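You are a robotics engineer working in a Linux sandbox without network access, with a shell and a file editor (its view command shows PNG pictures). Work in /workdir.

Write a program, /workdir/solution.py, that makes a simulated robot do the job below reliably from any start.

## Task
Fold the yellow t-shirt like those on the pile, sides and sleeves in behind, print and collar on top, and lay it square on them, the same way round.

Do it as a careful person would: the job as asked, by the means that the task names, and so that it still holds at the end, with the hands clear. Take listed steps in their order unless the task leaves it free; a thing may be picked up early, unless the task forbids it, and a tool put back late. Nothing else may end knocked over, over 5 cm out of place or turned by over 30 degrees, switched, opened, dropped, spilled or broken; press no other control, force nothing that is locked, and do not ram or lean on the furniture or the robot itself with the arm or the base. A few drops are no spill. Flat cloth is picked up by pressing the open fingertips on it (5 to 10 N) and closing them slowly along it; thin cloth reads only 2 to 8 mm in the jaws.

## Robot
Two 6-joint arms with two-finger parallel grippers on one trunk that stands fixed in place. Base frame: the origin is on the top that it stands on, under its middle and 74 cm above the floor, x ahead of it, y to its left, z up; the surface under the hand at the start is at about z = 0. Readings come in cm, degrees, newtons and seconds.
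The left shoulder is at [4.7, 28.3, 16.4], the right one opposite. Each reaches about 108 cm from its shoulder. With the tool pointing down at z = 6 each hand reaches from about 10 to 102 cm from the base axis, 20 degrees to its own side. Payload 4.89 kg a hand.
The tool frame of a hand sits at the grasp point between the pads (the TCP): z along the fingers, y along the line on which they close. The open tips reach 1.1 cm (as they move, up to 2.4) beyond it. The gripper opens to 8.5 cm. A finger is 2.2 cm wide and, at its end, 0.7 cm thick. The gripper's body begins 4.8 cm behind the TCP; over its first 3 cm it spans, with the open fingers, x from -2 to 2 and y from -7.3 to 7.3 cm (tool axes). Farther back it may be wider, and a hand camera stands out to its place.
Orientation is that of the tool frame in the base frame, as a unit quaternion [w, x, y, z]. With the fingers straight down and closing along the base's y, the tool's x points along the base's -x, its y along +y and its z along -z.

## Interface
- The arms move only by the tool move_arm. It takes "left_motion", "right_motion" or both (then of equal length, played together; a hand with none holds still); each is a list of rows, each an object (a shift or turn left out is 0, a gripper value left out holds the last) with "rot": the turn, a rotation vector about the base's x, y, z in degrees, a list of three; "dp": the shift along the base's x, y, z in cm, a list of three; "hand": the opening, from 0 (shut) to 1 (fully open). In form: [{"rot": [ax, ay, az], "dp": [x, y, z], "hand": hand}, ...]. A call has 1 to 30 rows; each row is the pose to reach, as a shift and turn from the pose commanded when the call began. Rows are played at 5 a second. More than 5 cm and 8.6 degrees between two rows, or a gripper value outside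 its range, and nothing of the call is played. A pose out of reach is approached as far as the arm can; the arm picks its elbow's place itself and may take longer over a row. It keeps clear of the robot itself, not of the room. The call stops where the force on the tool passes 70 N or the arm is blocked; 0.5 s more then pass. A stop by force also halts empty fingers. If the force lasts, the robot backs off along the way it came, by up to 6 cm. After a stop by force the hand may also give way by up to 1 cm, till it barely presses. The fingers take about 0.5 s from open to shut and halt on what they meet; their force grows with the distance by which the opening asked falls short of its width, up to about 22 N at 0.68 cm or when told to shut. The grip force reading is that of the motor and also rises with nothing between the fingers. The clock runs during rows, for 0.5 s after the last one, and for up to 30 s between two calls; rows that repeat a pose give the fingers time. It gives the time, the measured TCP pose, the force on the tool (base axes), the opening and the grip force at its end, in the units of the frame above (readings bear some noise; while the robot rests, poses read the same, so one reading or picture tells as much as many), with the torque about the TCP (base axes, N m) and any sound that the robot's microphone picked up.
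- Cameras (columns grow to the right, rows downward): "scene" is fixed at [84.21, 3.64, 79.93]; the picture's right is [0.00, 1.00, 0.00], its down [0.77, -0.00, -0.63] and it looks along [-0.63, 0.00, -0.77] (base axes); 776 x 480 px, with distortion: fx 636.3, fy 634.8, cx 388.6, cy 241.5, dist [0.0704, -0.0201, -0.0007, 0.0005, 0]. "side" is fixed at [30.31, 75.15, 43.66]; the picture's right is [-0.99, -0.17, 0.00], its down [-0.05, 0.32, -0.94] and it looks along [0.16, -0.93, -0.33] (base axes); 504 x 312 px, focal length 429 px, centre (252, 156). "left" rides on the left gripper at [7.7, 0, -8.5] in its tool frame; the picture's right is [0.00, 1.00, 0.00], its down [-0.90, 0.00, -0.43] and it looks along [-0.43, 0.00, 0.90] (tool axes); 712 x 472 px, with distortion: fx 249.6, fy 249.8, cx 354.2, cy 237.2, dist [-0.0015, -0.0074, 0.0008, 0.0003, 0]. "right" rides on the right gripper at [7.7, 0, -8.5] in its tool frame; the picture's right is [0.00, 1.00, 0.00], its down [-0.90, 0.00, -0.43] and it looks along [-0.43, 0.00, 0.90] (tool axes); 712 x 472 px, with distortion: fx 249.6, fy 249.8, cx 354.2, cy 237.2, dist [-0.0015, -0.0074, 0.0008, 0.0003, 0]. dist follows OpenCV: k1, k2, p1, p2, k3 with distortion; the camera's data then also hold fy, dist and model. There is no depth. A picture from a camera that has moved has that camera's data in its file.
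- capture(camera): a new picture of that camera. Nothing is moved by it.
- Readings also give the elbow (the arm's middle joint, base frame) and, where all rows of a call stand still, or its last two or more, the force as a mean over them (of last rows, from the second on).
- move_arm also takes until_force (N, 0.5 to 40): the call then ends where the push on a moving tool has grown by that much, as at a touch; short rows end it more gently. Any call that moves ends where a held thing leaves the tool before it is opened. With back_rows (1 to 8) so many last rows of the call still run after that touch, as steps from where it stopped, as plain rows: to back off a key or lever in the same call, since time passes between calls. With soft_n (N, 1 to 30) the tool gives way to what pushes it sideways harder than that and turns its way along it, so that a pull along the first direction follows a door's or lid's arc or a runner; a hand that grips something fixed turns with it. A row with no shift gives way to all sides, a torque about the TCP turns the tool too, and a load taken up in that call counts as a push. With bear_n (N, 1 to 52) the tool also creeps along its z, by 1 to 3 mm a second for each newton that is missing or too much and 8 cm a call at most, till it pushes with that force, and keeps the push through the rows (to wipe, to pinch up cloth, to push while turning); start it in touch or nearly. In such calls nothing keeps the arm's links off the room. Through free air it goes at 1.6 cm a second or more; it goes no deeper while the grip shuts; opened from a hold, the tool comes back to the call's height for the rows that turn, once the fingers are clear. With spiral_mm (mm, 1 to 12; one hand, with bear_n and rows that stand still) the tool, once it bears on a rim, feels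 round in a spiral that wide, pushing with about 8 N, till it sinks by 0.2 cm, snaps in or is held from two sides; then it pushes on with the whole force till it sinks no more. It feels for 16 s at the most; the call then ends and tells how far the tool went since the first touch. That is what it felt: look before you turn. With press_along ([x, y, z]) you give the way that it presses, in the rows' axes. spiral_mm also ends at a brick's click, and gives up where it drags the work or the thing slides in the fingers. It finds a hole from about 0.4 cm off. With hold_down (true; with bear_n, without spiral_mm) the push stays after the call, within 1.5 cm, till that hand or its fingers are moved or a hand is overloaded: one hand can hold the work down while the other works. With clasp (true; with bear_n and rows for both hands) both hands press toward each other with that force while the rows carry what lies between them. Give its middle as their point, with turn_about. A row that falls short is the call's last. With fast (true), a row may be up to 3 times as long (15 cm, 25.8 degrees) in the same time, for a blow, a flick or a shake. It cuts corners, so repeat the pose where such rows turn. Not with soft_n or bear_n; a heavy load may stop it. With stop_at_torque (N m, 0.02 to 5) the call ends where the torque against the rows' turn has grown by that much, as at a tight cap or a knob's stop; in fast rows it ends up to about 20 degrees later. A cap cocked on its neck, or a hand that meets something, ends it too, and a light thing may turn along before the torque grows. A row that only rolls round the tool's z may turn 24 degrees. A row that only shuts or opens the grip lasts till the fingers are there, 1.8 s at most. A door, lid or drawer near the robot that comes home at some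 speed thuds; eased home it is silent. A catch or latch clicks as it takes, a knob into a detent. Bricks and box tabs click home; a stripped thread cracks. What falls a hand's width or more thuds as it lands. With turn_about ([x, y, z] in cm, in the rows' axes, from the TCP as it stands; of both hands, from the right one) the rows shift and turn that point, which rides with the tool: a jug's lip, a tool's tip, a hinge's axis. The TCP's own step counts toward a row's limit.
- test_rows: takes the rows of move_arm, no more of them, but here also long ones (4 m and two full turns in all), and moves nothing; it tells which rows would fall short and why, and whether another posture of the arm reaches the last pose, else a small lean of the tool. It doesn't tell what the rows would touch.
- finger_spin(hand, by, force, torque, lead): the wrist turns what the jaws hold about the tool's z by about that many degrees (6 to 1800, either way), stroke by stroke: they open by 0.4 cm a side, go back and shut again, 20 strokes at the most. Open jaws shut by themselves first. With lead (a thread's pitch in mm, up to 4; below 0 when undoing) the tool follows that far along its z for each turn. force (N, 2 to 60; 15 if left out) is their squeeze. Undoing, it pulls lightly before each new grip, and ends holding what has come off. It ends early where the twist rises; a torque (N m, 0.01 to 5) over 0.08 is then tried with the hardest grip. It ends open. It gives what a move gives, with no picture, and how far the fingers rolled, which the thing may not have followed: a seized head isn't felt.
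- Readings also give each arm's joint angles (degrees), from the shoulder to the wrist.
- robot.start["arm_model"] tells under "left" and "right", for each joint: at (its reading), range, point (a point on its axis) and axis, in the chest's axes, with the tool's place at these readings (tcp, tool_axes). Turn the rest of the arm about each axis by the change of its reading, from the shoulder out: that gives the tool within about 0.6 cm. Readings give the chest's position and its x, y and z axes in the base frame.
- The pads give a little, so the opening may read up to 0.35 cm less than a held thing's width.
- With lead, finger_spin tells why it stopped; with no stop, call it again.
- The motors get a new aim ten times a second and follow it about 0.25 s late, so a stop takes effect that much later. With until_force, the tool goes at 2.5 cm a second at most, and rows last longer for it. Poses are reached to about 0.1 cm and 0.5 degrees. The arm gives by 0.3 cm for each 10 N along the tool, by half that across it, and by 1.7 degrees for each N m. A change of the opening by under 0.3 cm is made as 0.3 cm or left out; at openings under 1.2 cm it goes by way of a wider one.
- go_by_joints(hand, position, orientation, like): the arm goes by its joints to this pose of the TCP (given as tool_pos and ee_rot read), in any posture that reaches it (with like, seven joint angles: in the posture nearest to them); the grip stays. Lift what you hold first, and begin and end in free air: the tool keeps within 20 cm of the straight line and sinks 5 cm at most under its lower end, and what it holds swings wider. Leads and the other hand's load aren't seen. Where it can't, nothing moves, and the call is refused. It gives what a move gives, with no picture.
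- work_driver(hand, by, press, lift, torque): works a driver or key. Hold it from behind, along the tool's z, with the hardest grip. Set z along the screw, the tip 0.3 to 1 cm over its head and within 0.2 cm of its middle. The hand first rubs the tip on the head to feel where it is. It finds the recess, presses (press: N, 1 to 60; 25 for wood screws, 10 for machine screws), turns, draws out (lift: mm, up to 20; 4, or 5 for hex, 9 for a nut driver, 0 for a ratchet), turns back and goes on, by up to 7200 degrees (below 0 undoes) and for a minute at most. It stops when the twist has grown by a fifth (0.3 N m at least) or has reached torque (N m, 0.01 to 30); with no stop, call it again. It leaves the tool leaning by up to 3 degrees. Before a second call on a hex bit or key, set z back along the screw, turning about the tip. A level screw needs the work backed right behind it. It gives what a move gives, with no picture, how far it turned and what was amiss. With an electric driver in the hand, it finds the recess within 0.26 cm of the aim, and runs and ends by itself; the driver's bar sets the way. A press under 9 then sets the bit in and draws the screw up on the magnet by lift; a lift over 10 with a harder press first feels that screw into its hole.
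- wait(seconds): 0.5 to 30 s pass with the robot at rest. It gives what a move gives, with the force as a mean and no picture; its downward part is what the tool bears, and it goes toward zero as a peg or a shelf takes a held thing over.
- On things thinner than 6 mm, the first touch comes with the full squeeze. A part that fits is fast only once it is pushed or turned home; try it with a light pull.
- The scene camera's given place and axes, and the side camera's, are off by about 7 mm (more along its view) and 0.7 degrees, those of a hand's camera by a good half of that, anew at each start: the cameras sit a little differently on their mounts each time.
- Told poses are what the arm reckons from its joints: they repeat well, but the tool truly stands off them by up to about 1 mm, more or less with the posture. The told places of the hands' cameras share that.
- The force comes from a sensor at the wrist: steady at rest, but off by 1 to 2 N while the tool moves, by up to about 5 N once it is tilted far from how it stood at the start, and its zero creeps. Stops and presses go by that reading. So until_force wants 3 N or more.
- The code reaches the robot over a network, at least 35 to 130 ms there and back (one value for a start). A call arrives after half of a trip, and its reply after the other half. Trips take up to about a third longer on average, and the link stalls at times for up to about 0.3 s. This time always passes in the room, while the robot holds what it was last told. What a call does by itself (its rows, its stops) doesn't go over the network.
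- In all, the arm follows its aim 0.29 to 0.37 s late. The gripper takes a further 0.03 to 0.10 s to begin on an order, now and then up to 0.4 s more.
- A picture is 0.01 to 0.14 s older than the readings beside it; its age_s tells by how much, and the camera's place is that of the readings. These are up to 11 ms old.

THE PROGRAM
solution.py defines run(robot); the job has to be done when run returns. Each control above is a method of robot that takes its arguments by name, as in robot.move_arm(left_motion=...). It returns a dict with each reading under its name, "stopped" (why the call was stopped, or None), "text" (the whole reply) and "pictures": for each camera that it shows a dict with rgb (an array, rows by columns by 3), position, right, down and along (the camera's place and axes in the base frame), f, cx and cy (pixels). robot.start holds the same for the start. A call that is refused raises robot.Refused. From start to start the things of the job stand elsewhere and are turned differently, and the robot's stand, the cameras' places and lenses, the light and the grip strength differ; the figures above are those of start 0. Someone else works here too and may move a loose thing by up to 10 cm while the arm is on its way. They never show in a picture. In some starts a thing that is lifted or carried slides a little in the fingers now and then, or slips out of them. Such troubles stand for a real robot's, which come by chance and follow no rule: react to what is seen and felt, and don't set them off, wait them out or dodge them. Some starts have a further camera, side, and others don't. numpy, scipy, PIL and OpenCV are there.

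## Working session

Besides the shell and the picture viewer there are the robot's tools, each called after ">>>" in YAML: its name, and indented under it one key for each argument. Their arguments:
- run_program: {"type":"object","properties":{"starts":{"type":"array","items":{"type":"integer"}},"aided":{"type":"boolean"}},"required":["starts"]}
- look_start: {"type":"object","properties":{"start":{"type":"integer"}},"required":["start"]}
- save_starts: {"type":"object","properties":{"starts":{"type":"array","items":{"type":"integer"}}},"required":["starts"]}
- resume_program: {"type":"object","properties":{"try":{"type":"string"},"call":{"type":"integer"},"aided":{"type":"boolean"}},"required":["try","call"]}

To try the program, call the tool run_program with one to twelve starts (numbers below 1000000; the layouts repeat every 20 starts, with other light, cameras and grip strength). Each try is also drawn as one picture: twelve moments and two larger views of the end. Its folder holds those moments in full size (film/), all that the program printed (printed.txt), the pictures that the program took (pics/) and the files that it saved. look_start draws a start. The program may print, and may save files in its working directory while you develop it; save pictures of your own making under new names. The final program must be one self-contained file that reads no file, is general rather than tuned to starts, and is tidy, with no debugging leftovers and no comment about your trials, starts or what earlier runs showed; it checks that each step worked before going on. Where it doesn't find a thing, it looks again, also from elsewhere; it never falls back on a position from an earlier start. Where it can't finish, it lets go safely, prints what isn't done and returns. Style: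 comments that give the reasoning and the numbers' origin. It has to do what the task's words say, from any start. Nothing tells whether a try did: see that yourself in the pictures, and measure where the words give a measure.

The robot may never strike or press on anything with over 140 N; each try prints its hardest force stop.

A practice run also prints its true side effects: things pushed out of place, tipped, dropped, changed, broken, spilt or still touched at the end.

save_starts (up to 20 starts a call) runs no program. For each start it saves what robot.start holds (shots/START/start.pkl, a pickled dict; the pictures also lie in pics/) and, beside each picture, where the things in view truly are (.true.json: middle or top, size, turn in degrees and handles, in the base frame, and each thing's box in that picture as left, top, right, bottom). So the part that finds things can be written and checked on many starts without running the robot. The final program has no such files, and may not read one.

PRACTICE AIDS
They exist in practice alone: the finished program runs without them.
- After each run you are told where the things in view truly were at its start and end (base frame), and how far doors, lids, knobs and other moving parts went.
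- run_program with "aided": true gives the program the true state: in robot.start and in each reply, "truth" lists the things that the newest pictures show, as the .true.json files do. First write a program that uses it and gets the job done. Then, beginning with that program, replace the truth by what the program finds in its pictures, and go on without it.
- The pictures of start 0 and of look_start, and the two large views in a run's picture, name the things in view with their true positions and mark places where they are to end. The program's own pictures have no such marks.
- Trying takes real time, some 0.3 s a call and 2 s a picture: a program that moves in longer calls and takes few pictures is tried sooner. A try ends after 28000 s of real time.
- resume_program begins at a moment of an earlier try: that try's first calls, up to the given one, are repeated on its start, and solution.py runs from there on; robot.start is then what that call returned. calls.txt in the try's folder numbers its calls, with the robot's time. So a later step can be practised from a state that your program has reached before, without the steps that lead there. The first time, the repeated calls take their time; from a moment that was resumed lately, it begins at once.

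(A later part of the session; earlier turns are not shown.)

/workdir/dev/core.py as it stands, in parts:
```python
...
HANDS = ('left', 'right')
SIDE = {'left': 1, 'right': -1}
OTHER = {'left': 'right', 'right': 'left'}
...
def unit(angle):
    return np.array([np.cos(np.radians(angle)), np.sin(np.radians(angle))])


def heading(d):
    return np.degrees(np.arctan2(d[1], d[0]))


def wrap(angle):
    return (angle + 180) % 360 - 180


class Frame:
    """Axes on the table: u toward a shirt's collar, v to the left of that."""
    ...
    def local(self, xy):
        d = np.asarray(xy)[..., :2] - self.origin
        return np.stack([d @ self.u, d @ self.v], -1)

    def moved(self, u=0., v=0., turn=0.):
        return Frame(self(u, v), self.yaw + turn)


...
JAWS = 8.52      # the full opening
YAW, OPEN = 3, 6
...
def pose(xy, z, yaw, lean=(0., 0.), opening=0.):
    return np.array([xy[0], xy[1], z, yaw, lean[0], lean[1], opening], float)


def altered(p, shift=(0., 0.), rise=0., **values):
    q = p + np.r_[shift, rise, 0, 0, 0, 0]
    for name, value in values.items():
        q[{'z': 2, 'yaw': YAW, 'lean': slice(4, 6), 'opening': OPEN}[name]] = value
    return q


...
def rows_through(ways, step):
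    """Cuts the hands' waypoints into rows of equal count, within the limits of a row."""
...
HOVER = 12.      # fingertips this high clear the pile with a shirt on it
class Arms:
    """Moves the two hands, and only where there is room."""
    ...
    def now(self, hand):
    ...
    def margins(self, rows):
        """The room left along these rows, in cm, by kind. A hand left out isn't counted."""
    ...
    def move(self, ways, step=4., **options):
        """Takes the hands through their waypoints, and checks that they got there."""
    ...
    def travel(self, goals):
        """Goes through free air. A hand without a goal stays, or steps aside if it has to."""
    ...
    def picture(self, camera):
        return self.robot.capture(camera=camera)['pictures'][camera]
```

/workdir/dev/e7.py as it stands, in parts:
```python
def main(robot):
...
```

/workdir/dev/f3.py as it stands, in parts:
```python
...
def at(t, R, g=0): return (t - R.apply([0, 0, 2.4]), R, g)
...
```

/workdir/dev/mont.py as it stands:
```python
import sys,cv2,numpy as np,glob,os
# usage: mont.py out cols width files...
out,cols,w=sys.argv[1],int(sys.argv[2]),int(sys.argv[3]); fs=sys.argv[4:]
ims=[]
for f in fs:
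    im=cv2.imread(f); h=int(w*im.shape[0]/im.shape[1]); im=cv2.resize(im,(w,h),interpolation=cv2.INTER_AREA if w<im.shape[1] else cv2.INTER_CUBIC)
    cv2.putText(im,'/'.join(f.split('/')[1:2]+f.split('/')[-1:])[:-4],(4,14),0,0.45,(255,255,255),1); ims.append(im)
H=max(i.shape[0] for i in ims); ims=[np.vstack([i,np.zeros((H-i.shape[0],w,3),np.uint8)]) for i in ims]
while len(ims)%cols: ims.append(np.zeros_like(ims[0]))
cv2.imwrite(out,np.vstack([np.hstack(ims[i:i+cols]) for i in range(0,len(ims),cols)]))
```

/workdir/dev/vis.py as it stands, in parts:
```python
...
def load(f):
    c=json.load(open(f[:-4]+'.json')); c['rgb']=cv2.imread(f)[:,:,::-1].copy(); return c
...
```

```bash
cd /workdir; cat > dev/devlib.py <<'E'


# ---------------------------------------------------------------- DEV
import builtins, time, traceback
np.set_printoptions(precision=2, suppress=True, linewidth=200, legacy='1.25')
_log = open('log.txt', 'w')
def print(*a): builtins.print(*a, file=_log, flush=True)
def _note(s, options):
    l = s.reading
    import sys
    print(f"[{l['time_s']:.1f}] {sys._getframe(2).f_code.co_name}", *([l['stopped'][:90]] if l.get('stopped') else []), *[f"| {h[0]} {s.now(h)[:4].round(1)} F{np.array(l[h+'_ft_force'])} w{l[h+'_grip_width']} g{l[h+'_gripper_force']}" for h in HANDS])
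    if l.get('truth'): s.truth = l['truth']
Arms.note = _note
def things(A, name): return [o for o in getattr(A, 'truth', A.robot.start.get('truth')) if o['name'] == name]
def true_shirt(A):
    sh = things(A, 'yellow t-shirt')[0]; c = np.array(sh['own_corners'])[:, :2]; hem = (c[0] + c[1]) / 2
    return Frame(hem, heading(np.array(sh['neck'][:2]) - hem))
def true_reframe(A):
    sh = things(A, 'yellow t-shirt')[0]; c = np.array(sh['own_corners'][0][:2]); n = np.array(sh['neck'][:2])
    return Frame(n, heading(n - c) - heading([38.55, 15.05])).moved(-38.55)
def true_pile(A):
    p = max(things(A, 'folded yellow t-shirt'), key=lambda o: o['centre'][2]); return Frame(p['centre'], p['yaw'] + 90)
def report(A, F, tag=''):
    sh = things(A, 'yellow t-shirt')[0]; f = lambda c: np.r_[F.local(c), c[2]].round(1)
    print('   TRUTH', tag, 'own', *[f(c) for c in sh['own_corners']], 'neck', f(sh['neck']), 'top', sh['top_z'], 'open', sh['lies_open'])
def variant(robot):
    xs = [61.69, 53.41, 51.82, 57.56, 66.81, 59.53, 50.09, 56.32, 60.01, 49.88, 65.88, 64.84]
    return int(np.argmin([abs(x - robot.start['left_tool_pos'][0]) for x in xs]))
def run(robot):
    t0 = time.time()
    try: main(robot)
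    except Exception: print(traceback.format_exc()[-700:])
    print('real', time.time() - t0)
E
cat > dev/g1.py <<'E'


def project(c, P):
    d = np.asarray(P, float) - np.array(c['position']); z = d @ np.array(c['along']); x = d @ np.array(c['right']) / z; y = d @ np.array(c['down']) / z
    k1, k2, p1, p2, k3 = c.get('dist', [0] * 5); r2 = x * x + y * y; s = 1 + k1 * r2 + k2 * r2 * r2 + k3 * r2 ** 3
    xd = x * s + 2 * p1 * x * y + p2 * (r2 + 2 * x * x); yd = y * s + p1 * (r2 + 2 * y * y) + 2 * p2 * x * y
    bad = (z <= 0) | (r2 > 3.2)
    return np.where(bad, -1e4, c['f'] * xd + c['cx']), np.where(bad, -1e4, c.get('fy', c['f']) * yd + c['cy'])
def extent(c, F, z, ur=(10, 45), vr=(-14, 14)):
    im = cv2.GaussianBlur(c['rgb'], (0, 0), 0.8).astype('f4'); s = im.sum(2) + 1
    m = (((im[..., 0] - im[..., 2]) / s > 0.09) & ((im[..., 1] - im[..., 2]) / s > 0.11) & (s > 120)).astype('f4')
    U, V = np.meshgrid(np.arange(*ur, 0.1), np.arange(*vr, 0.1), indexing='ij')
    x, y = project(c, np.dstack([F(U, V), U * 0 + z]))
    M = cv2.remap(m, x.astype('f4'), y.astype('f4'), cv2.INTER_LINEAR) > 0.5
    us = U[:, 0][M.sum(1) > 60]; vs = V[0][M.sum(0) > 80]
    return us.min(), us.max(), vs.min(), vs.max()
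def sind(a): return np.sin(np.radians(a))
def cosd(a): return np.cos(np.radians(a))
def bite(edge, inward, yaw, inset, tilt=0., z=0., gap=0.8):
    """open and shut pose of a pinch at an edge"""
    w = min(8.4, (inset + gap) / cosd(tilt)); short = 1.3 * (w / JAWS) ** 3
    a = pose(edge + inward * (w / 2 * cosd(tilt) - gap + short * sind(tilt)), z + (w / 2 + 0.7) * sind(tilt) - short * cosd(tilt), yaw, inward * tilt, w)
    b = pose(edge + inward * ((w - 0.25) * cosd(tilt) - gap), z + 0.95 * sind(tilt), yaw, inward * tilt, 0)
    return a, b
def pinch(A, bites, force=7):
    A.travel({h: altered(a, rise=5) for h, (a, b) in bites.items()})
    A.move({h: altered(a, rise=0.7) for h, (a, b) in bites.items()}, step=2.5)
    A.move({h: [altered(a, rise=0.2)] * 4 for h, (a, b) in bites.items()}, bear_n=force, press_along=[0, 0, -1])
    n = 8; ways = {}
    for h, (a, b) in bites.items():
        b = altered(b, z=b[2] + A.now(h)[2] - a[2]); a = altered(a, z=A.now(h)[2])
        ways[h] = [a + (b - a) * min(1, i / n) for i in range(1, n + 3)]
    A.move(ways, bear_n=force, press_along=[0, 0, -1])
def let_go(A, hands, opening=2.8, back=4.):
    ways = {}
    for h in hands:
        p = A.now(h); tilt = np.linalg.norm(p[4:6]); d = p[4:6] / max(tilt, 1e-6)
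        a = altered(p, rise=opening / 2 * sind(tilt) * 0.9, opening=opening)
        b = altered(a, -d * back * cosd(90 - tilt - 20), back * sind(90 - tilt - 20))
        c = altered(b, -d, z=max(HOVER, b[2] + 5), lean=p[4:6] * 0.3)
        ways[h] = [p + (a - p) / 3, p + (a - p) * 2 / 3, a, a, (a + b) / 2, b, c]
    A.move(ways, step=2.5)
def side_plan(F, sg, V):
    near, far = ('left', 'right') if sg > 0 else ('right', 'left')
    ns = -unit(F.yaw + sg * (90 + 31))
    bites = {near: bite(F(27.8, sg * 22.5), ns, F.yaw + sg * 31, V['sins']), far: bite(F(V['uh'], sg * 15.05), -sg * F.v, F.yaw, V['ins'])}
    ways = {}
    for h, (a, b) in bites.items():
        u, v0 = F.local(b[:2]); v0 = abs(v0); v1 = 2 * V['vf'] - v0 + (V['sloop'] if h == near else V['loop']); rad = (v0 - v1) / 2; ways[h] = []
        for t in np.linspace(0, 1, 15)[1:]:
            y = F.yaw + (sg * 31 * (1 - 2 * t) if h == near else 0)
            ways[h].append(pose(F(u, sg * ((v0 + v1) / 2 + rad * np.cos(np.pi * t))), 0.2 + (rad + 1) * np.sin(np.pi * t) * (V['sh'] if h == near else V['h']) + V['zend'] * t, y, sg * unit(y + 90) * V['tilt'] * t))
    return bites, ways
def half_plan(F, V):
    bites = {h: bite(F(0, SIDE[h] * V['hv']), F.u, F.yaw - SIDE[h] * 90, V['hins']) for h in HANDS}; ways = {}
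    for h, (a, b) in bites.items():
        u0, v = F.local(b[:2]); u1 = V['hu']; rad = (u1 - u0) / 2
        ways[h] = [pose(F((u0 + u1) / 2 - rad * np.cos(np.pi * t), v), 0.2 + rad * np.sin(np.pi * t) * V['hh'] + 2 * t, b[YAW], -F.u * V['htilt'] * t) for t in np.linspace(0, 1, 23)[1:]]
    return bites, ways
def fold(A, plan):
    bites, ways = plan
    pinch(A, bites); A.move(ways); let_go(A, ways)
def turn_plan(B, W, G, top, V, s=-1, us=None):
    """s: the side that is held"""
    us = us or {'right': (V['un'], 0), 'left': (V['uf'], 180)}
    bites = {h: bite(B(u, s * W / 2), -s * B.v, B.yaw + y, V['pins'], V['ptilt']) for h, (u, y) in us.items()}
    L = W - V['pins'] + V['dl']; H = L + top + 2.5; lift, carry, lay = {}, {}, {}; dy = wrap(G.yaw - B.yaw)
    for h, (u, y) in us.items():
        v = B.local(bites[h][1][:2])[1]; v0 = s * (W / 2 + V['over']); v1 = s * (W / 2 - L)
        lift[h] = [pose(B(u, v - s * L * 0.6 * (1 - cosd(a))), 0.4 + H * sind(a), B.yaw + y, -s * B.v * V['ptilt'] * (1 - a / 90)) for a in np.linspace(0, 90, 11)[1:]]
        lay[h] = [pose(G(u, v0 + (v1 - v0) * sind(a)), top + V['lz'] + (L + V['dz'] - V['lz']) * cosd(a), B.yaw + dy + y, s * G.v * (V['ltilt0'] + (V['ltilt'] - V['ltilt0']) * a / 90)) for a in np.linspace(0, 90, 16)]
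        carry[h] = [altered(lay[h][0], z=H), lay[h][0]]
    return bites, lift, carry, lay
def page_turn(A, plan):
    bites, lift, carry, lay = plan
    pinch(A, bites); [A.picture(h) for h in bites]
    A.move(lift); A.picture('side'); A.move(carry, step=3); A.picture('side'); A.move(lay); A.picture('side'); A.picture('right')
    let_go(A, lay)
def carry_plan(B, W, G, top, V):
    bites = {h: bite(B(V['um'], SIDE[h] * W / 2), -SIDE[h] * B.v, B.yaw, V['cins'], V['ctilt']) for h in HANDS}; lift, carry = {}, {}; dy = wrap(G.yaw - B.yaw)
    for h, (a, b) in bites.items():
        u, v = B.local(b[:2]); at = lambda Fr, z: pose(Fr(u, v + SIDE[h] * V['spread']), z, Fr.yaw, -SIDE[h] * Fr.v * V['ctilt2'])
        lift[h] = [at(B, top + V['ch'])]
        carry[h] = [at(Frame(B.origin + t * (G.origin - B.origin), B.yaw + t * dy), top + V['ch']) for t in np.linspace(0, 1, 8)[1:]] + [at(Frame(G.origin, B.yaw + dy), top + V['lz'])]
    return bites, lift, carry
def flat_carry(A, plan):
    bites, lift, carry = plan
    pinch(A, bites); [A.picture(h) for h in bites]
    A.move(lift, step=2); A.picture('side'); A.picture('right'); A.move(carry, step=3); A.picture('right'); let_go(A, carry)
def measure(A, F, u, hand='left', z=1.3):
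    s = SIDE[hand]
    A.travel({hand: pose(F(u, 0), 24, F.yaw, -8 * F.u, JAWS), OTHER[hand]: pose(F(u - 5, -s * 26), 22, F.yaw, opening=3)})
    u0, u1, v0, v1 = extent(A.picture(hand), F, z, ur=(u - 16, u + 16)); print('extent', u0, u1, v0, v1)
    return F.moved(u0, (v0 + v1) / 2), u1 - u0, v1 - v0
def final_look(A, P):
    A.travel({'right': pose(P(4, 0), 20, P.yaw, -12 * P.u, JAWS), 'left': pose((35, 15), 22, 0, opening=3)}); A.picture('right')
    A.travel({'right': pose(P(0, 17), 6, P.yaw - 90, -P.v * 30, JAWS)}); A.picture('right')
    report(A, P, 'end')
BASE = dict(ins=2.7, sins=2.9, vf=9.0, h=0.9, sh=0.5, tilt=40, loop=1.0, sloop=1.8, uh=2.5, zend=1.3, hins=3.0, hv=6.5, hu=33.5, hh=0.8, htilt=30,
            ptilt=30, pins=4.5, un=2.8, uf=15.8, dl=0, over=2, dz=-0.5, lz=1.2, ltilt0=15, ltilt=40, um=10, spread=0, ch=5, cins=4, ctilt=30, ctilt2=45)
E
cat > dev/t2.py <<'E'
import sys,pickle,json,glob
exec(open('dev/core.py').read()); exec(open('dev/g1.py').read())
class R: pass
def layout(s):
    th={}
    for f in glob.glob(f'shots/{s}/pics/*.true.json'):
        for o in json.load(open(f))['things']: th[(o['name'],round(o['centre'][2]))]=o
    sh=[o for k,o in th.items() if k[0]=='yellow t-shirt'][0]
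    c=np.array(sh['own_corners'])[:,:2]; hem=(c[0]+c[1])/2
    ps=sorted([o for k,o in th.items() if k[0].startswith('folded')],key=lambda o:o['centre'][2])
    return Frame(hem,heading(np.array(sh['neck'][:2])-hem)), (Frame(ps[-1]['centre'],ps[-1]['yaw']+90) if ps else None)
r=R(); r.start=pickle.load(open('shots/0/start.pkl','rb')); A=Arms(r)
def chk(plan):
    b=plan[0]; ways={h:np.vstack([b[h][0],b[h][1]]+[w[h] for w in plan[1:]]) for h in b}
    m=A.margins(rows_through(ways,4)); k=min(m,key=m.get); return f'{k:>13s} {m[k]:5.1f}'
if __name__=='__main__':
  for s in range(20):
    F,P=layout(s); V=BASE; out=[chk(side_plan(F,1,V)),chk(side_plan(F,-1,V)),chk(half_plan(F,V))]
    B=F.moved(18.5)
    if P:
        G=P.moved(-9.9); out+=[chk(turn_plan(B,19,G,4.1,V)),chk(turn_plan(B,19,B,0,V)),chk(carry_plan(B,19,G,4.1,V))]
    print(s,' |'.join(out))
E
python dev/t2.py
```

```text
0     other arm   3.2 |    other arm  -0.0 |    other arm   1.4 |    other arm  -6.5 |    other arm  -6.6 |right own arm   4.6
1     other arm  -3.8 |   left reach  -5.9 |   left reach   1.0 |    other arm  -6.5 |    other arm  -8.6 |    other arm   8.6
2     other arm   3.1 |    other arm  -1.6 |    other arm   1.4 |   left reach -10.0 |    other arm  -4.2 |    other arm   8.6
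3   right reach  -0.0 |    other arm  -0.6 |    left mast   1.3 |   left reach  -8.0 |    other arm  -4.5 |    other arm  -5.3
4     other arm  -8.1 | left own arm  -2.7 |   left reach  -2.1
5     other arm  -1.1 |   left reach   1.7 |    other arm   1.4 |    other arm  -6.6 |    other arm  -8.6 |    other arm  -0.2
6     other arm  -9.1 |   left reach   2.7 |    other arm  -2.0
7     other arm  -2.0 |   left reach  -2.9 |    other arm   1.4 |    other arm  -5.9 |    other arm  -8.6 |right own arm   5.8
8     other arm   3.2 |    other arm   0.5 |    other arm   1.4 |    other arm  -2.6 |    other arm  -6.1 |    other arm  -3.6
9   right reach  -1.4 |    other arm  -1.4 |    left mast   0.1 |   left reach -13.1 |    other arm  -3.4 |    other arm  -3.6
10     other arm   4.6 |    other arm  -1.8 |    other arm   1.4 |   left reach -13.9 |    other arm  -4.2 |    other arm   8.6
11    right mast  -2.3 |    left mast  -2.0 |    other arm   1.4 |   left reach  -7.8 |    other arm  -7.4 |right own arm   5.6
12     other arm  -2.3 |   left reach   0.5 |    other arm   1.4 |    other arm  -8.1 |    other arm  -8.6 |right own arm  -8.6
13    right mast  -1.0 |    left mast  -0.9 |    other arm   1.4 |   left reach -10.5 |    other arm  -7.2 |    other arm  -2.6
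14   right reach  -5.0 |    other arm  -3.6 |    left mast   0.7
15    right mast   2.1 |    left mast   1.8 |    other arm   1.4 |   left reach -11.1 |    other arm  -6.5 |    other arm   8.6
16   right reach   1.5 |    other arm   0.6 |    other arm   1.4 |   left reach  -9.8 |    other arm  -5.5 |    other arm  -2.0
17     other arm  -0.4 |    left mast   2.5 |    other arm   1.4 |    other arm  -5.8 |    other arm  -8.6 |    other arm  -4.2
18     other arm  -1.9 |    left mast   4.0 |    other arm   1.4 |   left reach -15.7 |    other arm  -8.6 |    other arm  -4.0
19     other arm  -0.2 |    other arm   2.3 |    other arm   1.4 |   left reach -14.5 |    other arm  -8.2 |    left mast   5.9
```

```bash
cd /workdir; cat > dev/g2.py <<'E'


def edge_of(B, L, W, name):
    """edge middle and inward direction, length across"""
    return {'fold': (B(0, 0), B.u, L), 'right': (B(L / 2, -W / 2), B.v, W), 'left': (B(L / 2, W / 2), -B.v, W)}[name]
def scoop_plan(B, L, W, V):
    e, d, span = edge_of(B, L, W, V['edge']); t = V['ptilt']; w = V['w']; yaw = B.yaw + V['cyaw']
    if V['edge'] == 'fold': hb = bite(B(0, 7.3), B.u, B.yaw - 90, 3.2); lean = -B.v * 25 - B.u * 10
    else: hb = bite(B(0, -6.5), B.u, B.yaw - 90, 3.2); lean = B.u * 25 - B.v * 15
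    up = altered(hb[1], B.u * V['hfwd'], z=V['hz'], lean=lean)
    def at(depth, w):   # lower fingertip this far under the edge
        short = 1.3 * (w / JAWS) ** 3
        return pose(e + d * (depth + w / 2 * cosd(t) + short * sind(t)), 0.15 + (w / 2 + 0.7) * sind(t) - short * cosd(t), yaw, d * t, w)
    return hb, up, [altered(at(-4, w), rise=6), at(-3, w), at(V['depth'], w)], [at(V['depth'], x) for x in np.linspace(w, 0.6, 6)[1:]]
def scoop(A, B, L, W, V):
    hb, up, way, shut = scoop_plan(B, L, W, V)
    A.travel({'right': way[0], 'left': altered(hb[0], rise=5)})
    pinch(A, {'left': hb}, travel=False)
    A.move({'left': [up, up], 'right': way[:2]}, step=2); A.picture('right')
    A.move({'right': way[2]}, step=1.5); A.picture('right')
    A.move({'right': shut + [altered(shut[-1], opening=0)] * 2}); A.picture('right'); A.picture('side')
    A.move({'left': [altered(up, opening=2.5)] * 2 + [altered(up, B.v * 2, rise=6, opening=2.5), altered(up, B.v * 14, z=22, opening=2.5)]})
def hang_plan(p, B, L, W, G, top, V, held):
    e, d, span = edge_of(B, L, W, V['edge']); R = span - held; H = R + top + 3
    lift = [pose(p[:2] + d * R * 0.6 * (1 - cosd(a)), p[2] + (H - p[2]) * sind(a), p[YAW], p[4:6] * (1 - a / 90)) for a in np.linspace(0, 90, 11)[1:]]
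    ge, gd, _ = edge_of(G, L, W, {'fold': 'fold', 'right': 'left', 'left': 'right'}[V['edge']])
    yaw = p[YAW] + wrap(G.yaw - B.yaw) + (-180 if V['edge'] == 'fold' else 0)
    a0, a1 = span + V['over'], held + V['end']
    lay = [pose(ge + gd * (a0 + (a1 - a0) * sind(a)), top + V['lz'] + (R + V['dz'] - V['lz']) * cosd(a), yaw, gd * V['ltilt'] * a / 90) for a in np.linspace(0, 90, 17)]
    return lift, [altered(lift[-1], (lay[0][:2] - lift[-1][:2]) * t, yaw=p[YAW] + (yaw - p[YAW]) * t) for t in (0.33, 0.66, 1)], lay
def hang(A, B, L, W, G, V, held):
    lift, carry, lay = hang_plan(A.now('right'), B, L, W, G, 4.1, V, held)
    A.move({'right': lift}); A.picture('side'); A.picture('right')
    if V['diag']: A.move({'right': [lift[-1]] * 20})
    for p in carry: A.move({'right': p}, step=3)
    A.picture('side'); A.move({'right': lay[:10]}, step=2.5); A.picture('side'); A.move({'right': lay[10:]}, step=2.5); A.picture('side'); A.picture('right')
    let_go(A, ['right'], 3.2, V['back'])
BASE.update(edge='fold', mode='pinch', cyaw=90, w=7.5, depth=4.5, hz=6, hfwd=0.5, over=2, end=0, lz=1.2, dz=-1, ltilt=45, diag=0, back=4.5)
VARS = [dict(ptilt=20, pins=3.5, diag=1), dict(ptilt=30, pins=5.5, diag=1), dict(ptilt=10, pins=6.5, diag=1),
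        dict(mode='scoop', ptilt=55, back=7, ltilt=55), dict(mode='scoop', ptilt=45, depth=3.5, back=6, hz=7), dict(mode='scoop', ptilt=55, depth=5.5, hz=5, over=5, back=7, ltilt=55),
        dict(edge='right', cyaw=0, ptilt=30, pins=4.5), dict(edge='right', cyaw=0, ptilt=20, pins=5.5, over=5), dict(edge='left', cyaw=0, ptilt=30, pins=4.5, first=-1, over=5),
        dict(edge='right', cyaw=0, mode='scoop', ptilt=55, back=7, ltilt=55), dict(edge='right', cyaw=0, mode='scoop', ptilt=45, depth=3.5, back=6, hz=7, over=5), dict(ptilt=40, pins=5, over=5)]
E
sed -i 's/^def pinch(A, bites, force=7):/def pinch(A, bites, force=7, travel=True):/; s/^    A.travel({h: altered(a, rise=5) for h, (a, b) in bites.items()})/    if travel: A.travel({h: altered(a, rise=5) for h, (a, b) in bites.items()})/' dev/g1.py
cat > dev/e8.py <<'E'
def main(robot):
    A = Arms(robot); F = true_shirt(A); P = true_pile(A)
    V = dict(BASE, **VARS[variant(robot)]); print(VARS[variant(robot)]); s = V.get('first', 1)
    fold(A, side_plan(F, s, V)); report(A, F)
    F = F.moved(-0.55, 0.5 * s)
    fold(A, side_plan(F, -s, V)); report(A, F)
    F = true_shirt(A).moved(-0.3)
    fold(A, half_plan(F, V)); report(A, F)
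    B, L, W = measure(A, F, 28); G = P.moved(-9.9)
    if V['mode'] == 'scoop':
        scoop(A, B, L, W, V); held = V['depth'] + 0.3
    else:
        e, d, span = edge_of(B, L, W, V['edge']); b = bite(e, d, B.yaw + V['cyaw'], V['pins'], V['ptilt'])
        A.travel({'right': altered(b[0], rise=5), 'left': pose((30, 35), 22, 0)})
        pinch(A, {'right': b}, travel=False); A.picture('right'); held = V['pins'] * 0.7
    hang(A, B, L, W, G, V, held)
    final_look(A, P)
E
cat > dev/t3.py <<'E'
src=open('dev/t2.py').read(); exec(src[:src.index("if __name__")]); exec(open('dev/g2.py').read())
def worst(ways):
    m=A.margins(rows_through({h:np.array(w) for h,w in ways.items()},3)); k=min(m,key=m.get); return f'{k} {m[k]:.1f}'
F,P=layout(0); B=F.moved(18.5); G=P.moved(-9.9)
for v in VARS:
    V=dict(BASE,**v); out=[]
    if V['mode']=='scoop':
        hb,up,way,shut=scoop_plan(B,19,19,V); out+=[worst({'left':[hb[0],hb[1],up,up,up],'right':[way[0],way[0],way[1],way[2],shut[-1]]})]; p=shut[-1]
    else: e,d,span=edge_of(B,19,19,V['edge']); p=bite(e,d,B.yaw+V['cyaw'],V['pins'],V['ptilt'])[1]
    l,c,y=hang_plan(p,B,19,19,G,4.1,V,4); out+=[worst({'right':[p]+l+c+y})]; print(v,out)
E
python dev/t3.py
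```

```text
{'ptilt': 20, 'pins': 3.5, 'diag': 1} ['right reach -0.7']
{'ptilt': 30, 'pins': 5.5, 'diag': 1} ['right reach -0.7']
{'ptilt': 10, 'pins': 6.5, 'diag': 1} ['right reach -0.7']
{'mode': 'scoop', 'ptilt': 55, 'back': 7, 'ltilt': 55} ['other arm 0.4', 'right reach -0.8']
{'mode': 'scoop', 'ptilt': 45, 'depth': 3.5, 'back': 6, 'hz': 7} ['other arm -0.1', 'right reach -0.7']
{'mode': 'scoop', 'ptilt': 55, 'depth': 5.5, 'hz': 5, 'over': 5, 'back': 7, 'ltilt': 55} ['other arm 0.4', 'right reach -0.8']
{'edge': 'right', 'cyaw': 0, 'ptilt': 30, 'pins': 4.5} ['right mast 9.9']
{'edge': 'right', 'cyaw': 0, 'ptilt': 20, 'pins': 5.5, 'over': 5} ['right mast 7.7']
{'edge': 'left', 'cyaw': 0, 'ptilt': 30, 'pins': 4.5, 'first': -1, 'over': 5} ['right own arm 4.4']
{'edge': 'right', 'cyaw': 0, 'mode': 'scoop', 'ptilt': 55, 'back': 7, 'ltilt': 55} ['other arm 0.5', 'right mast 9.9']
{'edge': 'right', 'cyaw': 0, 'mode': 'scoop', 'ptilt': 45, 'depth': 3.5, 'back': 6, 'hz': 7, 'over': 5} ['other arm -0.1', 'right mast 7.7']
{'ptilt': 40, 'pins': 5, 'over': 5} ['right reach -0.7']
```

```bash
cd /workdir; python - <<'E'
s=open('/workdir/dev/g2.py').read()
s=s.replace("dz=-1, ltilt=45","dz=-1, ltilt=35").replace("ptilt=55, back=7, ltilt=55), dict(mode='scoop', ptilt=45","ptilt=55, back=7), dict(mode='scoop', ptilt=45",1).replace("over=5, back=7, ltilt=55)","over=5, back=7)")
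open('/workdir/dev/g2.py','w').write(s)
E
python dev/t3.py | cut -d'}' -f2 | tr '\n' ' '; cat dev/core.py dev/devlib.py dev/g1.py dev/g2.py dev/e8.py > solution.py; python -m py_compile solution.py
```

```text
 ['right reach 0.8']  ['right reach 0.8']  ['right reach 0.8']  ['other arm 0.4', 'right reach 0.8']  ['other arm -0.1', 'right reach 0.8']  ['other arm 0.4', 'right reach 0.8']  ['right mast 9.9']  ['right mast 7.7']  ['right own arm 5.9']  ['other arm 0.5', 'right mast 9.9']  ['other arm -0.1', 'right mast 7.7']  ['right reach 0.8'] 
```

>>> run_program:
  starts: [60]
  aided: true

```text
start 60: the program ran to its end; ended at 100 s after 49 calls; force stops 0; side effects: none; picture: runs/013_start60/film.png
truly, at the start (base frame, cm): yellow t-shirt middle [39.6, 5.7, 0.2], its own corners (two of the hem, then the upper outer ends) [[22.8, -13.4, 0.2], [16.3, 16.0, 0.3], [44.5, 30.4, 0.3], [54.4, -14.6, 0.3]], the middle of its top edge [57.2, 9.6, 0.2], 100% lying open; folded yellow t-shirt middle [42.8, -33.2, 3.0], turned -118.0 degrees; folded yellow t-shirt middle [42.5, -34.0, 1.0], turned -121.0 degrees; silk primula pot middle [74.0, 52.8, 6.5], turned -90.0 degrees
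truly, at the end (base frame, cm): yellow t-shirt middle [40.7, -33.5, 6.1], its own corners (two of the hem, then the upper outer ends) [[50.4, -34.1, 4.9], [44.6, -44.9, 5.1], [43.8, -31.7, 5.5], [39.9, -36.8, 5.7]], the middle of its top edge [49.0, -38.0, 4.9], 25% lying open; folded yellow t-shirt middle [42.8, -33.2, 3.0], turned -118.0 degrees; folded yellow t-shirt middle [42.5, -34.0, 1.0], turned -121.0 degrees
```

```bash
cd /workdir; cut -c1-170 runs/013_start60/log.txt | tail -42
```

```text
[4.0] travel | l [42.5 28.6  4.9 43.6] F[0.2 0.5 0.4] w3.67 g0.2 | r [18.9 15.6  4.9 12.5] F[0.  0.2 0.4] w3.48 g0.1
[5.1] pinch | l [42.6 28.5  0.6 43.6] F[0.  0.2 1.1] w3.67 g0.1 | r [18.9 15.6  0.6 12.5] F[-0.3  0.1 -0.1] w3.48 g0.0
[6.6] pinch | l [42.6 28.5  0.1 43.1] F[0.1 0.6 5.9] w3.72 g0.5 | r [18.9 15.6  0.1 12.5] F[-0.9  0.4  7.9] w3.53 g1.0
[9.3] pinch | l [43.6 27.3  0.2 43.4] F[-2.6  1.3  9. ] w0.29 g6.6 | r [19.3 14.2  0.3 12.3] F[-0.6  2.1  6.8] w0.36 g6.8
[13.0] fold | l [ 48.1   7.2   1.3 -18.4] F[-0.8  0.8  0. ] w0.29 g5.4 | r [20.6  7.9  1.2 12.2] F[-0.7  0.8  1.1] w0.31 g5.7
[15.7] let_go | l [ 46.7   2.9  12.  -18.8] F[-0.1  0.1 -0.1] w2.81 g0.0 | r [21.6  3.6 12.  12.2] F[-0.2  0.5  0.2] w2.83 g0.0
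   TRUTH  own [ -0.2 -14.5   0.2] [0.3 5.2 1.4] [30.1 -2.5  1.7] [ 30.5 -22.4   0.2] neck [38.2  0.7  0.2] top 2.2 open 0.83
[20.0] travel | l [ 24.3 -11.5   4.9  12.9] F[0.7 0.2 0.7] w3.41 g0.0 | r [ 51.3 -13.3   4.9 -18.5] F[-1.   0.6  0.4] w3.72 g0.0
[21.1] pinch | l [ 24.3 -11.6   0.6  12.4] F[ 0.7 -0.1  0.4] w3.41 g0.1 | r [ 51.2 -13.3   0.5 -18.5] F[-0.1  0.2  0.5] w3.72 g0.0
[22.6] pinch | l [ 24.4 -11.6   0.1  12.5] F[-1.7  0.7  7. ] w3.41 g0.3 | r [ 51.2 -13.3   0.1 -18.5] F[-1.8  0.7  6.9] w3.77 g0.2
[25.4] pinch | l [ 24.1 -10.2   0.2  12.3] F[ 0.8 -1.4  6.9] w0.43 g7.4 | r [ 51.8 -11.9   0.2 -18.3] F[-0.7 -1.9  7.5] w0.29 g9.1
[28.9] fold | l [22.7 -3.9  1.3 12.3] F[ 2.1 -0.8  0.6] w0.41 g6.7 | r [47.2  8.4  1.2 43. ] F[-0.3 -0.9 -1.2] w0.24 g8.0
[31.6] let_go | l [21.7  0.4 12.  12.5] F[ 0.5  0.1 -0.6] w2.83 g0.0 | r [44.2 11.7 12.  43.2] F[ 0.1 -0.2 -1.1] w2.81 g0.1
   TRUTH  own [ 0.4 -5.2  1.7] [0.8 4.6 1.4] [30.1 -3.4  1. ] [30.   2.6  1.3] neck [38.1 -0.2  0.2] top 2.8 open 0.59
[36.2] travel | l [ 18.9   8.    4.9 -77.4] F[0.6 0.1 0.3] w3.72 g0.0 | r [ 21.8  -4.7   5.  102.8] F[-0.2  0.7  0. ] w3.72 g0.1
[37.3] pinch | l [ 18.9   8.    0.5 -77.3] F[0.3 0.6 1.3] w3.77 g0.0 | r [ 21.8  -4.7   0.6 102.2] F[0.4 0.4 0.9] w3.72 g0.3
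[38.9] pinch | l [ 19.    8.    0.3 -77.3] F[-0.4 -0.6  5.4] w3.77 g0.6 | r [ 21.7  -4.7   0.3 102.8] F[ 0.8 -0.3  6.4] w3.77 g1.1
[41.6] pinch | l [ 20.5   8.3   0.4 -77.4] F[-1.6 -0.7  7.1] w0.53 g6.0 | r [ 23.3  -4.3   0.4 102.7] F[-1.4 -0.1  8.9] w0.41 g24.8
[46.7] fold | l [ 50.5  15.2   2.  -77.6] F[-0.2  0.4 -0.1] w0.48 g4.6 | r [ 53.4   2.4   1.9 102.9] F[-0.9  1.8  1.4] w0.36 g25.3
[49.2] let_go | l [ 54.5  16.   12.  -77.5] F[-0.2  0.3 -0.3] w2.83 g0.1 | r [ 57.3   3.2  12.  102.6] F[ 0.2  0.3 -0.6] w2.81 g0.0
   TRUTH  own [36.8 -5.5  0.6] [36.6  5.4  0.6] [29.8 -3.2  0.9] [29.7  2.9  1.2] neck [37.7 -0.1  0.2] top 3.2 open 0.31
[53.0] travel | l [46.6  7.6 24.  12.5] F[-0.4  0.8 -0.3] w8.47 g0.1 | r [ 47.5 -18.9  22.   12.7] F[0.2 0.8 0. ] w3.07 g0.1
extent 18.699999999999974 37.69999999999991 -9.700000000000015 9.399999999999917
[57.4] travel | l [ 37.1  12.8   4.9 -76.9] F[0.1 0.6 1.2] w3.96 g0.1 | r [ 36.4   5.1   9.2 102.4] F[-0.9 -0.6 -2.1] w7.56 g0.0
[58.5] pinch | l [ 37.1  12.8   0.7 -77.5] F[-0.3 -0.2  4.4] w3.96 g0.8 | r [ 36.4   5.1   9.2 102.3] F[-1.3 -0.7 -1.9] w7.56 g0.0
[60.0] pinch | l [ 37.2  12.8   0.6 -77.5] F[0.2 0.5 7.7] w4.03 g1.3 | r [ 36.4   5.1   9.2 102.3] F[-1.1 -0.8 -1.8] w7.56 g0.1
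[62.8] pinch | l [ 38.7  13.1   0.8 -77.5] F[-1.7 -0.4  6.5] w0.79 g12.2 | r [ 36.4   5.1   9.2 102.3] F[-0.6 -0.8 -1.9] w7.56 g0.1
[65.1] scoop | l [ 39.3  13.4   5.8 -77.1] F[ 1.3 -0.5  0. ] w0.77 g11.9 | r [ 37.5   5.4   3.3 102.9] F[-1.1 -0.9 -2. ] w7.56 g0.1
[66.8] scoop | l [ 39.3  13.4   5.8 -77.1] F[ 1.3 -0.4 -0.3] w0.77 g11.6 | r [ 44.7   7.    3.2 102.8] F[-1.4 -1.  -1.8] w7.56 g0.1
[70.1] scoop | l [ 39.3  13.3   5.7 -77.1] F[ 1.3 -1.1 -1.6] w0.77 g11.8 | r [ 42.1   6.5   1.2 102.5] F[ 0.4 -0.1  1.4] w1.01 g24.0
[72.5] scoop | l [ 36.2  26.9  22.  -77.4] F[ 1.5 -0.4  0.6] w2.47 g0.1 | r [ 42.1   6.5   1.1 102.5] F[ 0.1 -0.9  1. ] w1.01 g24.1
[75.2] hang | l [ 36.3  26.9  22.  -77.4] F[ 1.5 -0.3  0.2] w2.47 g0.1 | r [ 50.4   8.3  21.2 102.3] F[-0.3  0.2 -0.8] w0.91 g23.1
[78.1] hang | l [ 36.3  26.9  22.  -77.4] F[ 1.6 -0.4  0.4] w2.47 g0.0 | r [51.1 -7.1 21.3 29.8] F[ 0.   0.9 -0.5] w0.91 g22.3
[80.8] hang | l [ 36.3  26.9  22.  -77.4] F[ 1.4 -0.4  0.3] w2.47 g0.1 | r [ 51.9 -22.5  21.3 -43. ] F[-0.8  0.8 -0.4] w0.89 g22.2
[83.7] hang | l [ 36.3  26.9  22.  -77.4] F[ 1.5 -0.4  0.4] w2.47 g0.0 | r [  52.6  -38.4   21.3 -118.2] F[-0.2  0.7 -0.6] w0.89 g22.1
[86.7] hang | l [ 36.3  26.9  22.  -77.4] F[ 1.5 -0.4  0.3] w2.47 g0.0 | r [  41.5  -32.5   12.9 -118.2] F[ 0.2  0.1 -0.7] w0.89 g21.0
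[88.8] hang | l [ 36.2  26.9  22.  -77.4] F[ 1.8 -0.5  0.1] w2.47 g0.1 | r [  38.3  -30.8    5.4 -118.3] F[-0.4 -0.8  0.5] w0.89 g21.3
[92.1] let_go | l [ 36.3  26.9  22.  -77.4] F[ 1.5 -0.5  0.3] w2.47 g0.1 | r [  32.4  -27.6   15.1 -118.1] F[-0.6  0.3 -1. ] w3.17 g0.0
[95.8] travel | l [35.  15.1 22.  -0.1] F[0.6 0.4 0.1] w3.07 g0.1 | r [ 46.3 -35.1  20.  -28.4] F[-0.8  0.7  0.5] w8.47 g0.1
[99.8] travel | l [35.  15.1 22.  -0.1] F[0.8 0.4 0.1] w3.07 g0.1 | r [  50.8  -18.2    6.  -117.6] F[-0.8  0.7  0.5] w8.47 g0.0
   TRUTH end own [7.1 2.8 4.9] [ 7.1 -9.5  5.1] [0.2 1.8 5.5] [-0.9 -4.5  5.7] neck [ 7.7 -1.3  4.9] top 9.8 open 0.25
real 394.62036895751953
```

```bash
cd /workdir; f=($(ls runs/013_start60/pics/*.png | tail -n +6)); python dev/mont.py pics/m.png 4 470 ${f[@]}
```

```text
(no output)
```

View /workdir/pics/m.png

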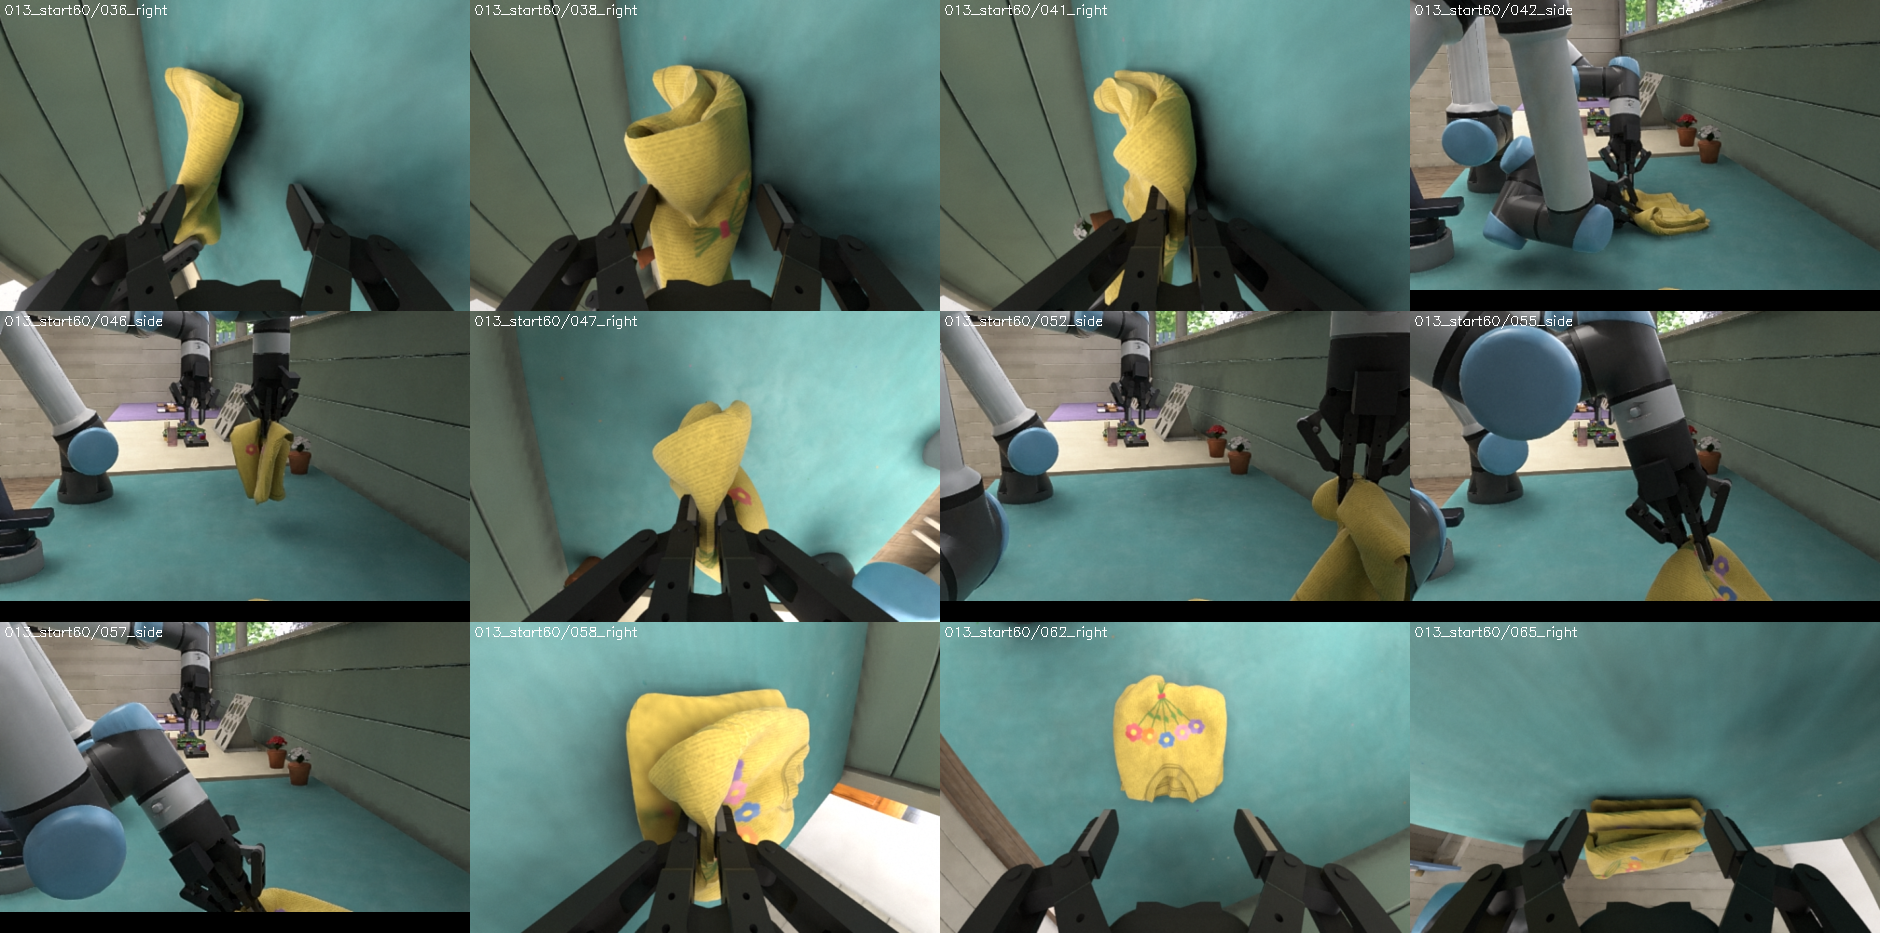

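```bash
cd /workdir; python - <<'E'
s=open('/workdir/dev/g2.py').read()
s=s[:s.index('VARS =')]+'''VARS = [dict(ptilt=20, pins=3.5, diag=1), dict(ptilt=30, pins=5.5, diag=1), dict(mode='scoop', ptilt=55, hz=3, depth=3.5, w=8.3, back=6),
        dict(mode='scoop', ptilt=55, hz=4, depth=3.5, w=8.3, back=6, over=4), dict(mode='scoop', ptilt=45, depth=2.5, back=5, hz=3, w=8.3), dict(mode='scoop', ptilt=60, depth=4.5, hz=3.5, w=8.3, back=7),
        dict(edge='right', cyaw=0, ptilt=30, pins=4.5, ltilt=50), dict(edge='right', cyaw=0, ptilt=20, pins=5.5, over=5, ltilt=50), dict(edge='left', cyaw=0, ptilt=30, pins=4.5, first=-1, over=5),
        dict(edge='right', cyaw=0, mode='scoop', ptilt=55, hz=4, w=8.3, depth=4, back=7, ltilt=60), dict(edge='right', cyaw=0, mode='scoop', ptilt=55, depth=3, back=6, hz=5.5, w=8.3, over=5, ltilt=50), dict(ptilt=40, pins=5, over=5)]
'''
open('/workdir/dev/g2.py','w').write(s)
E
python dev/t3.py | cut -d'}' -f2 | tr '\n' ' '; cat dev/core.py dev/devlib.py dev/g1.py dev/g2.py dev/e8.py > solution.py; python -m py_compile solution.py
```

```text
 ['right reach 0.8']  ['right reach 0.8']  ['other arm 0.1', 'right reach 0.8']  ['other arm 0.1', 'right reach 0.8']  ['other arm -0.1', 'right reach 0.8']  ['other arm 0.2', 'right reach 0.8']  ['right mast 9.9']  ['right mast 7.7']  ['right own arm 5.9']  ['other arm 0.2', 'right mast 9.9']  ['other arm 0.1', 'right mast 7.7']  ['right reach 0.8'] 
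```

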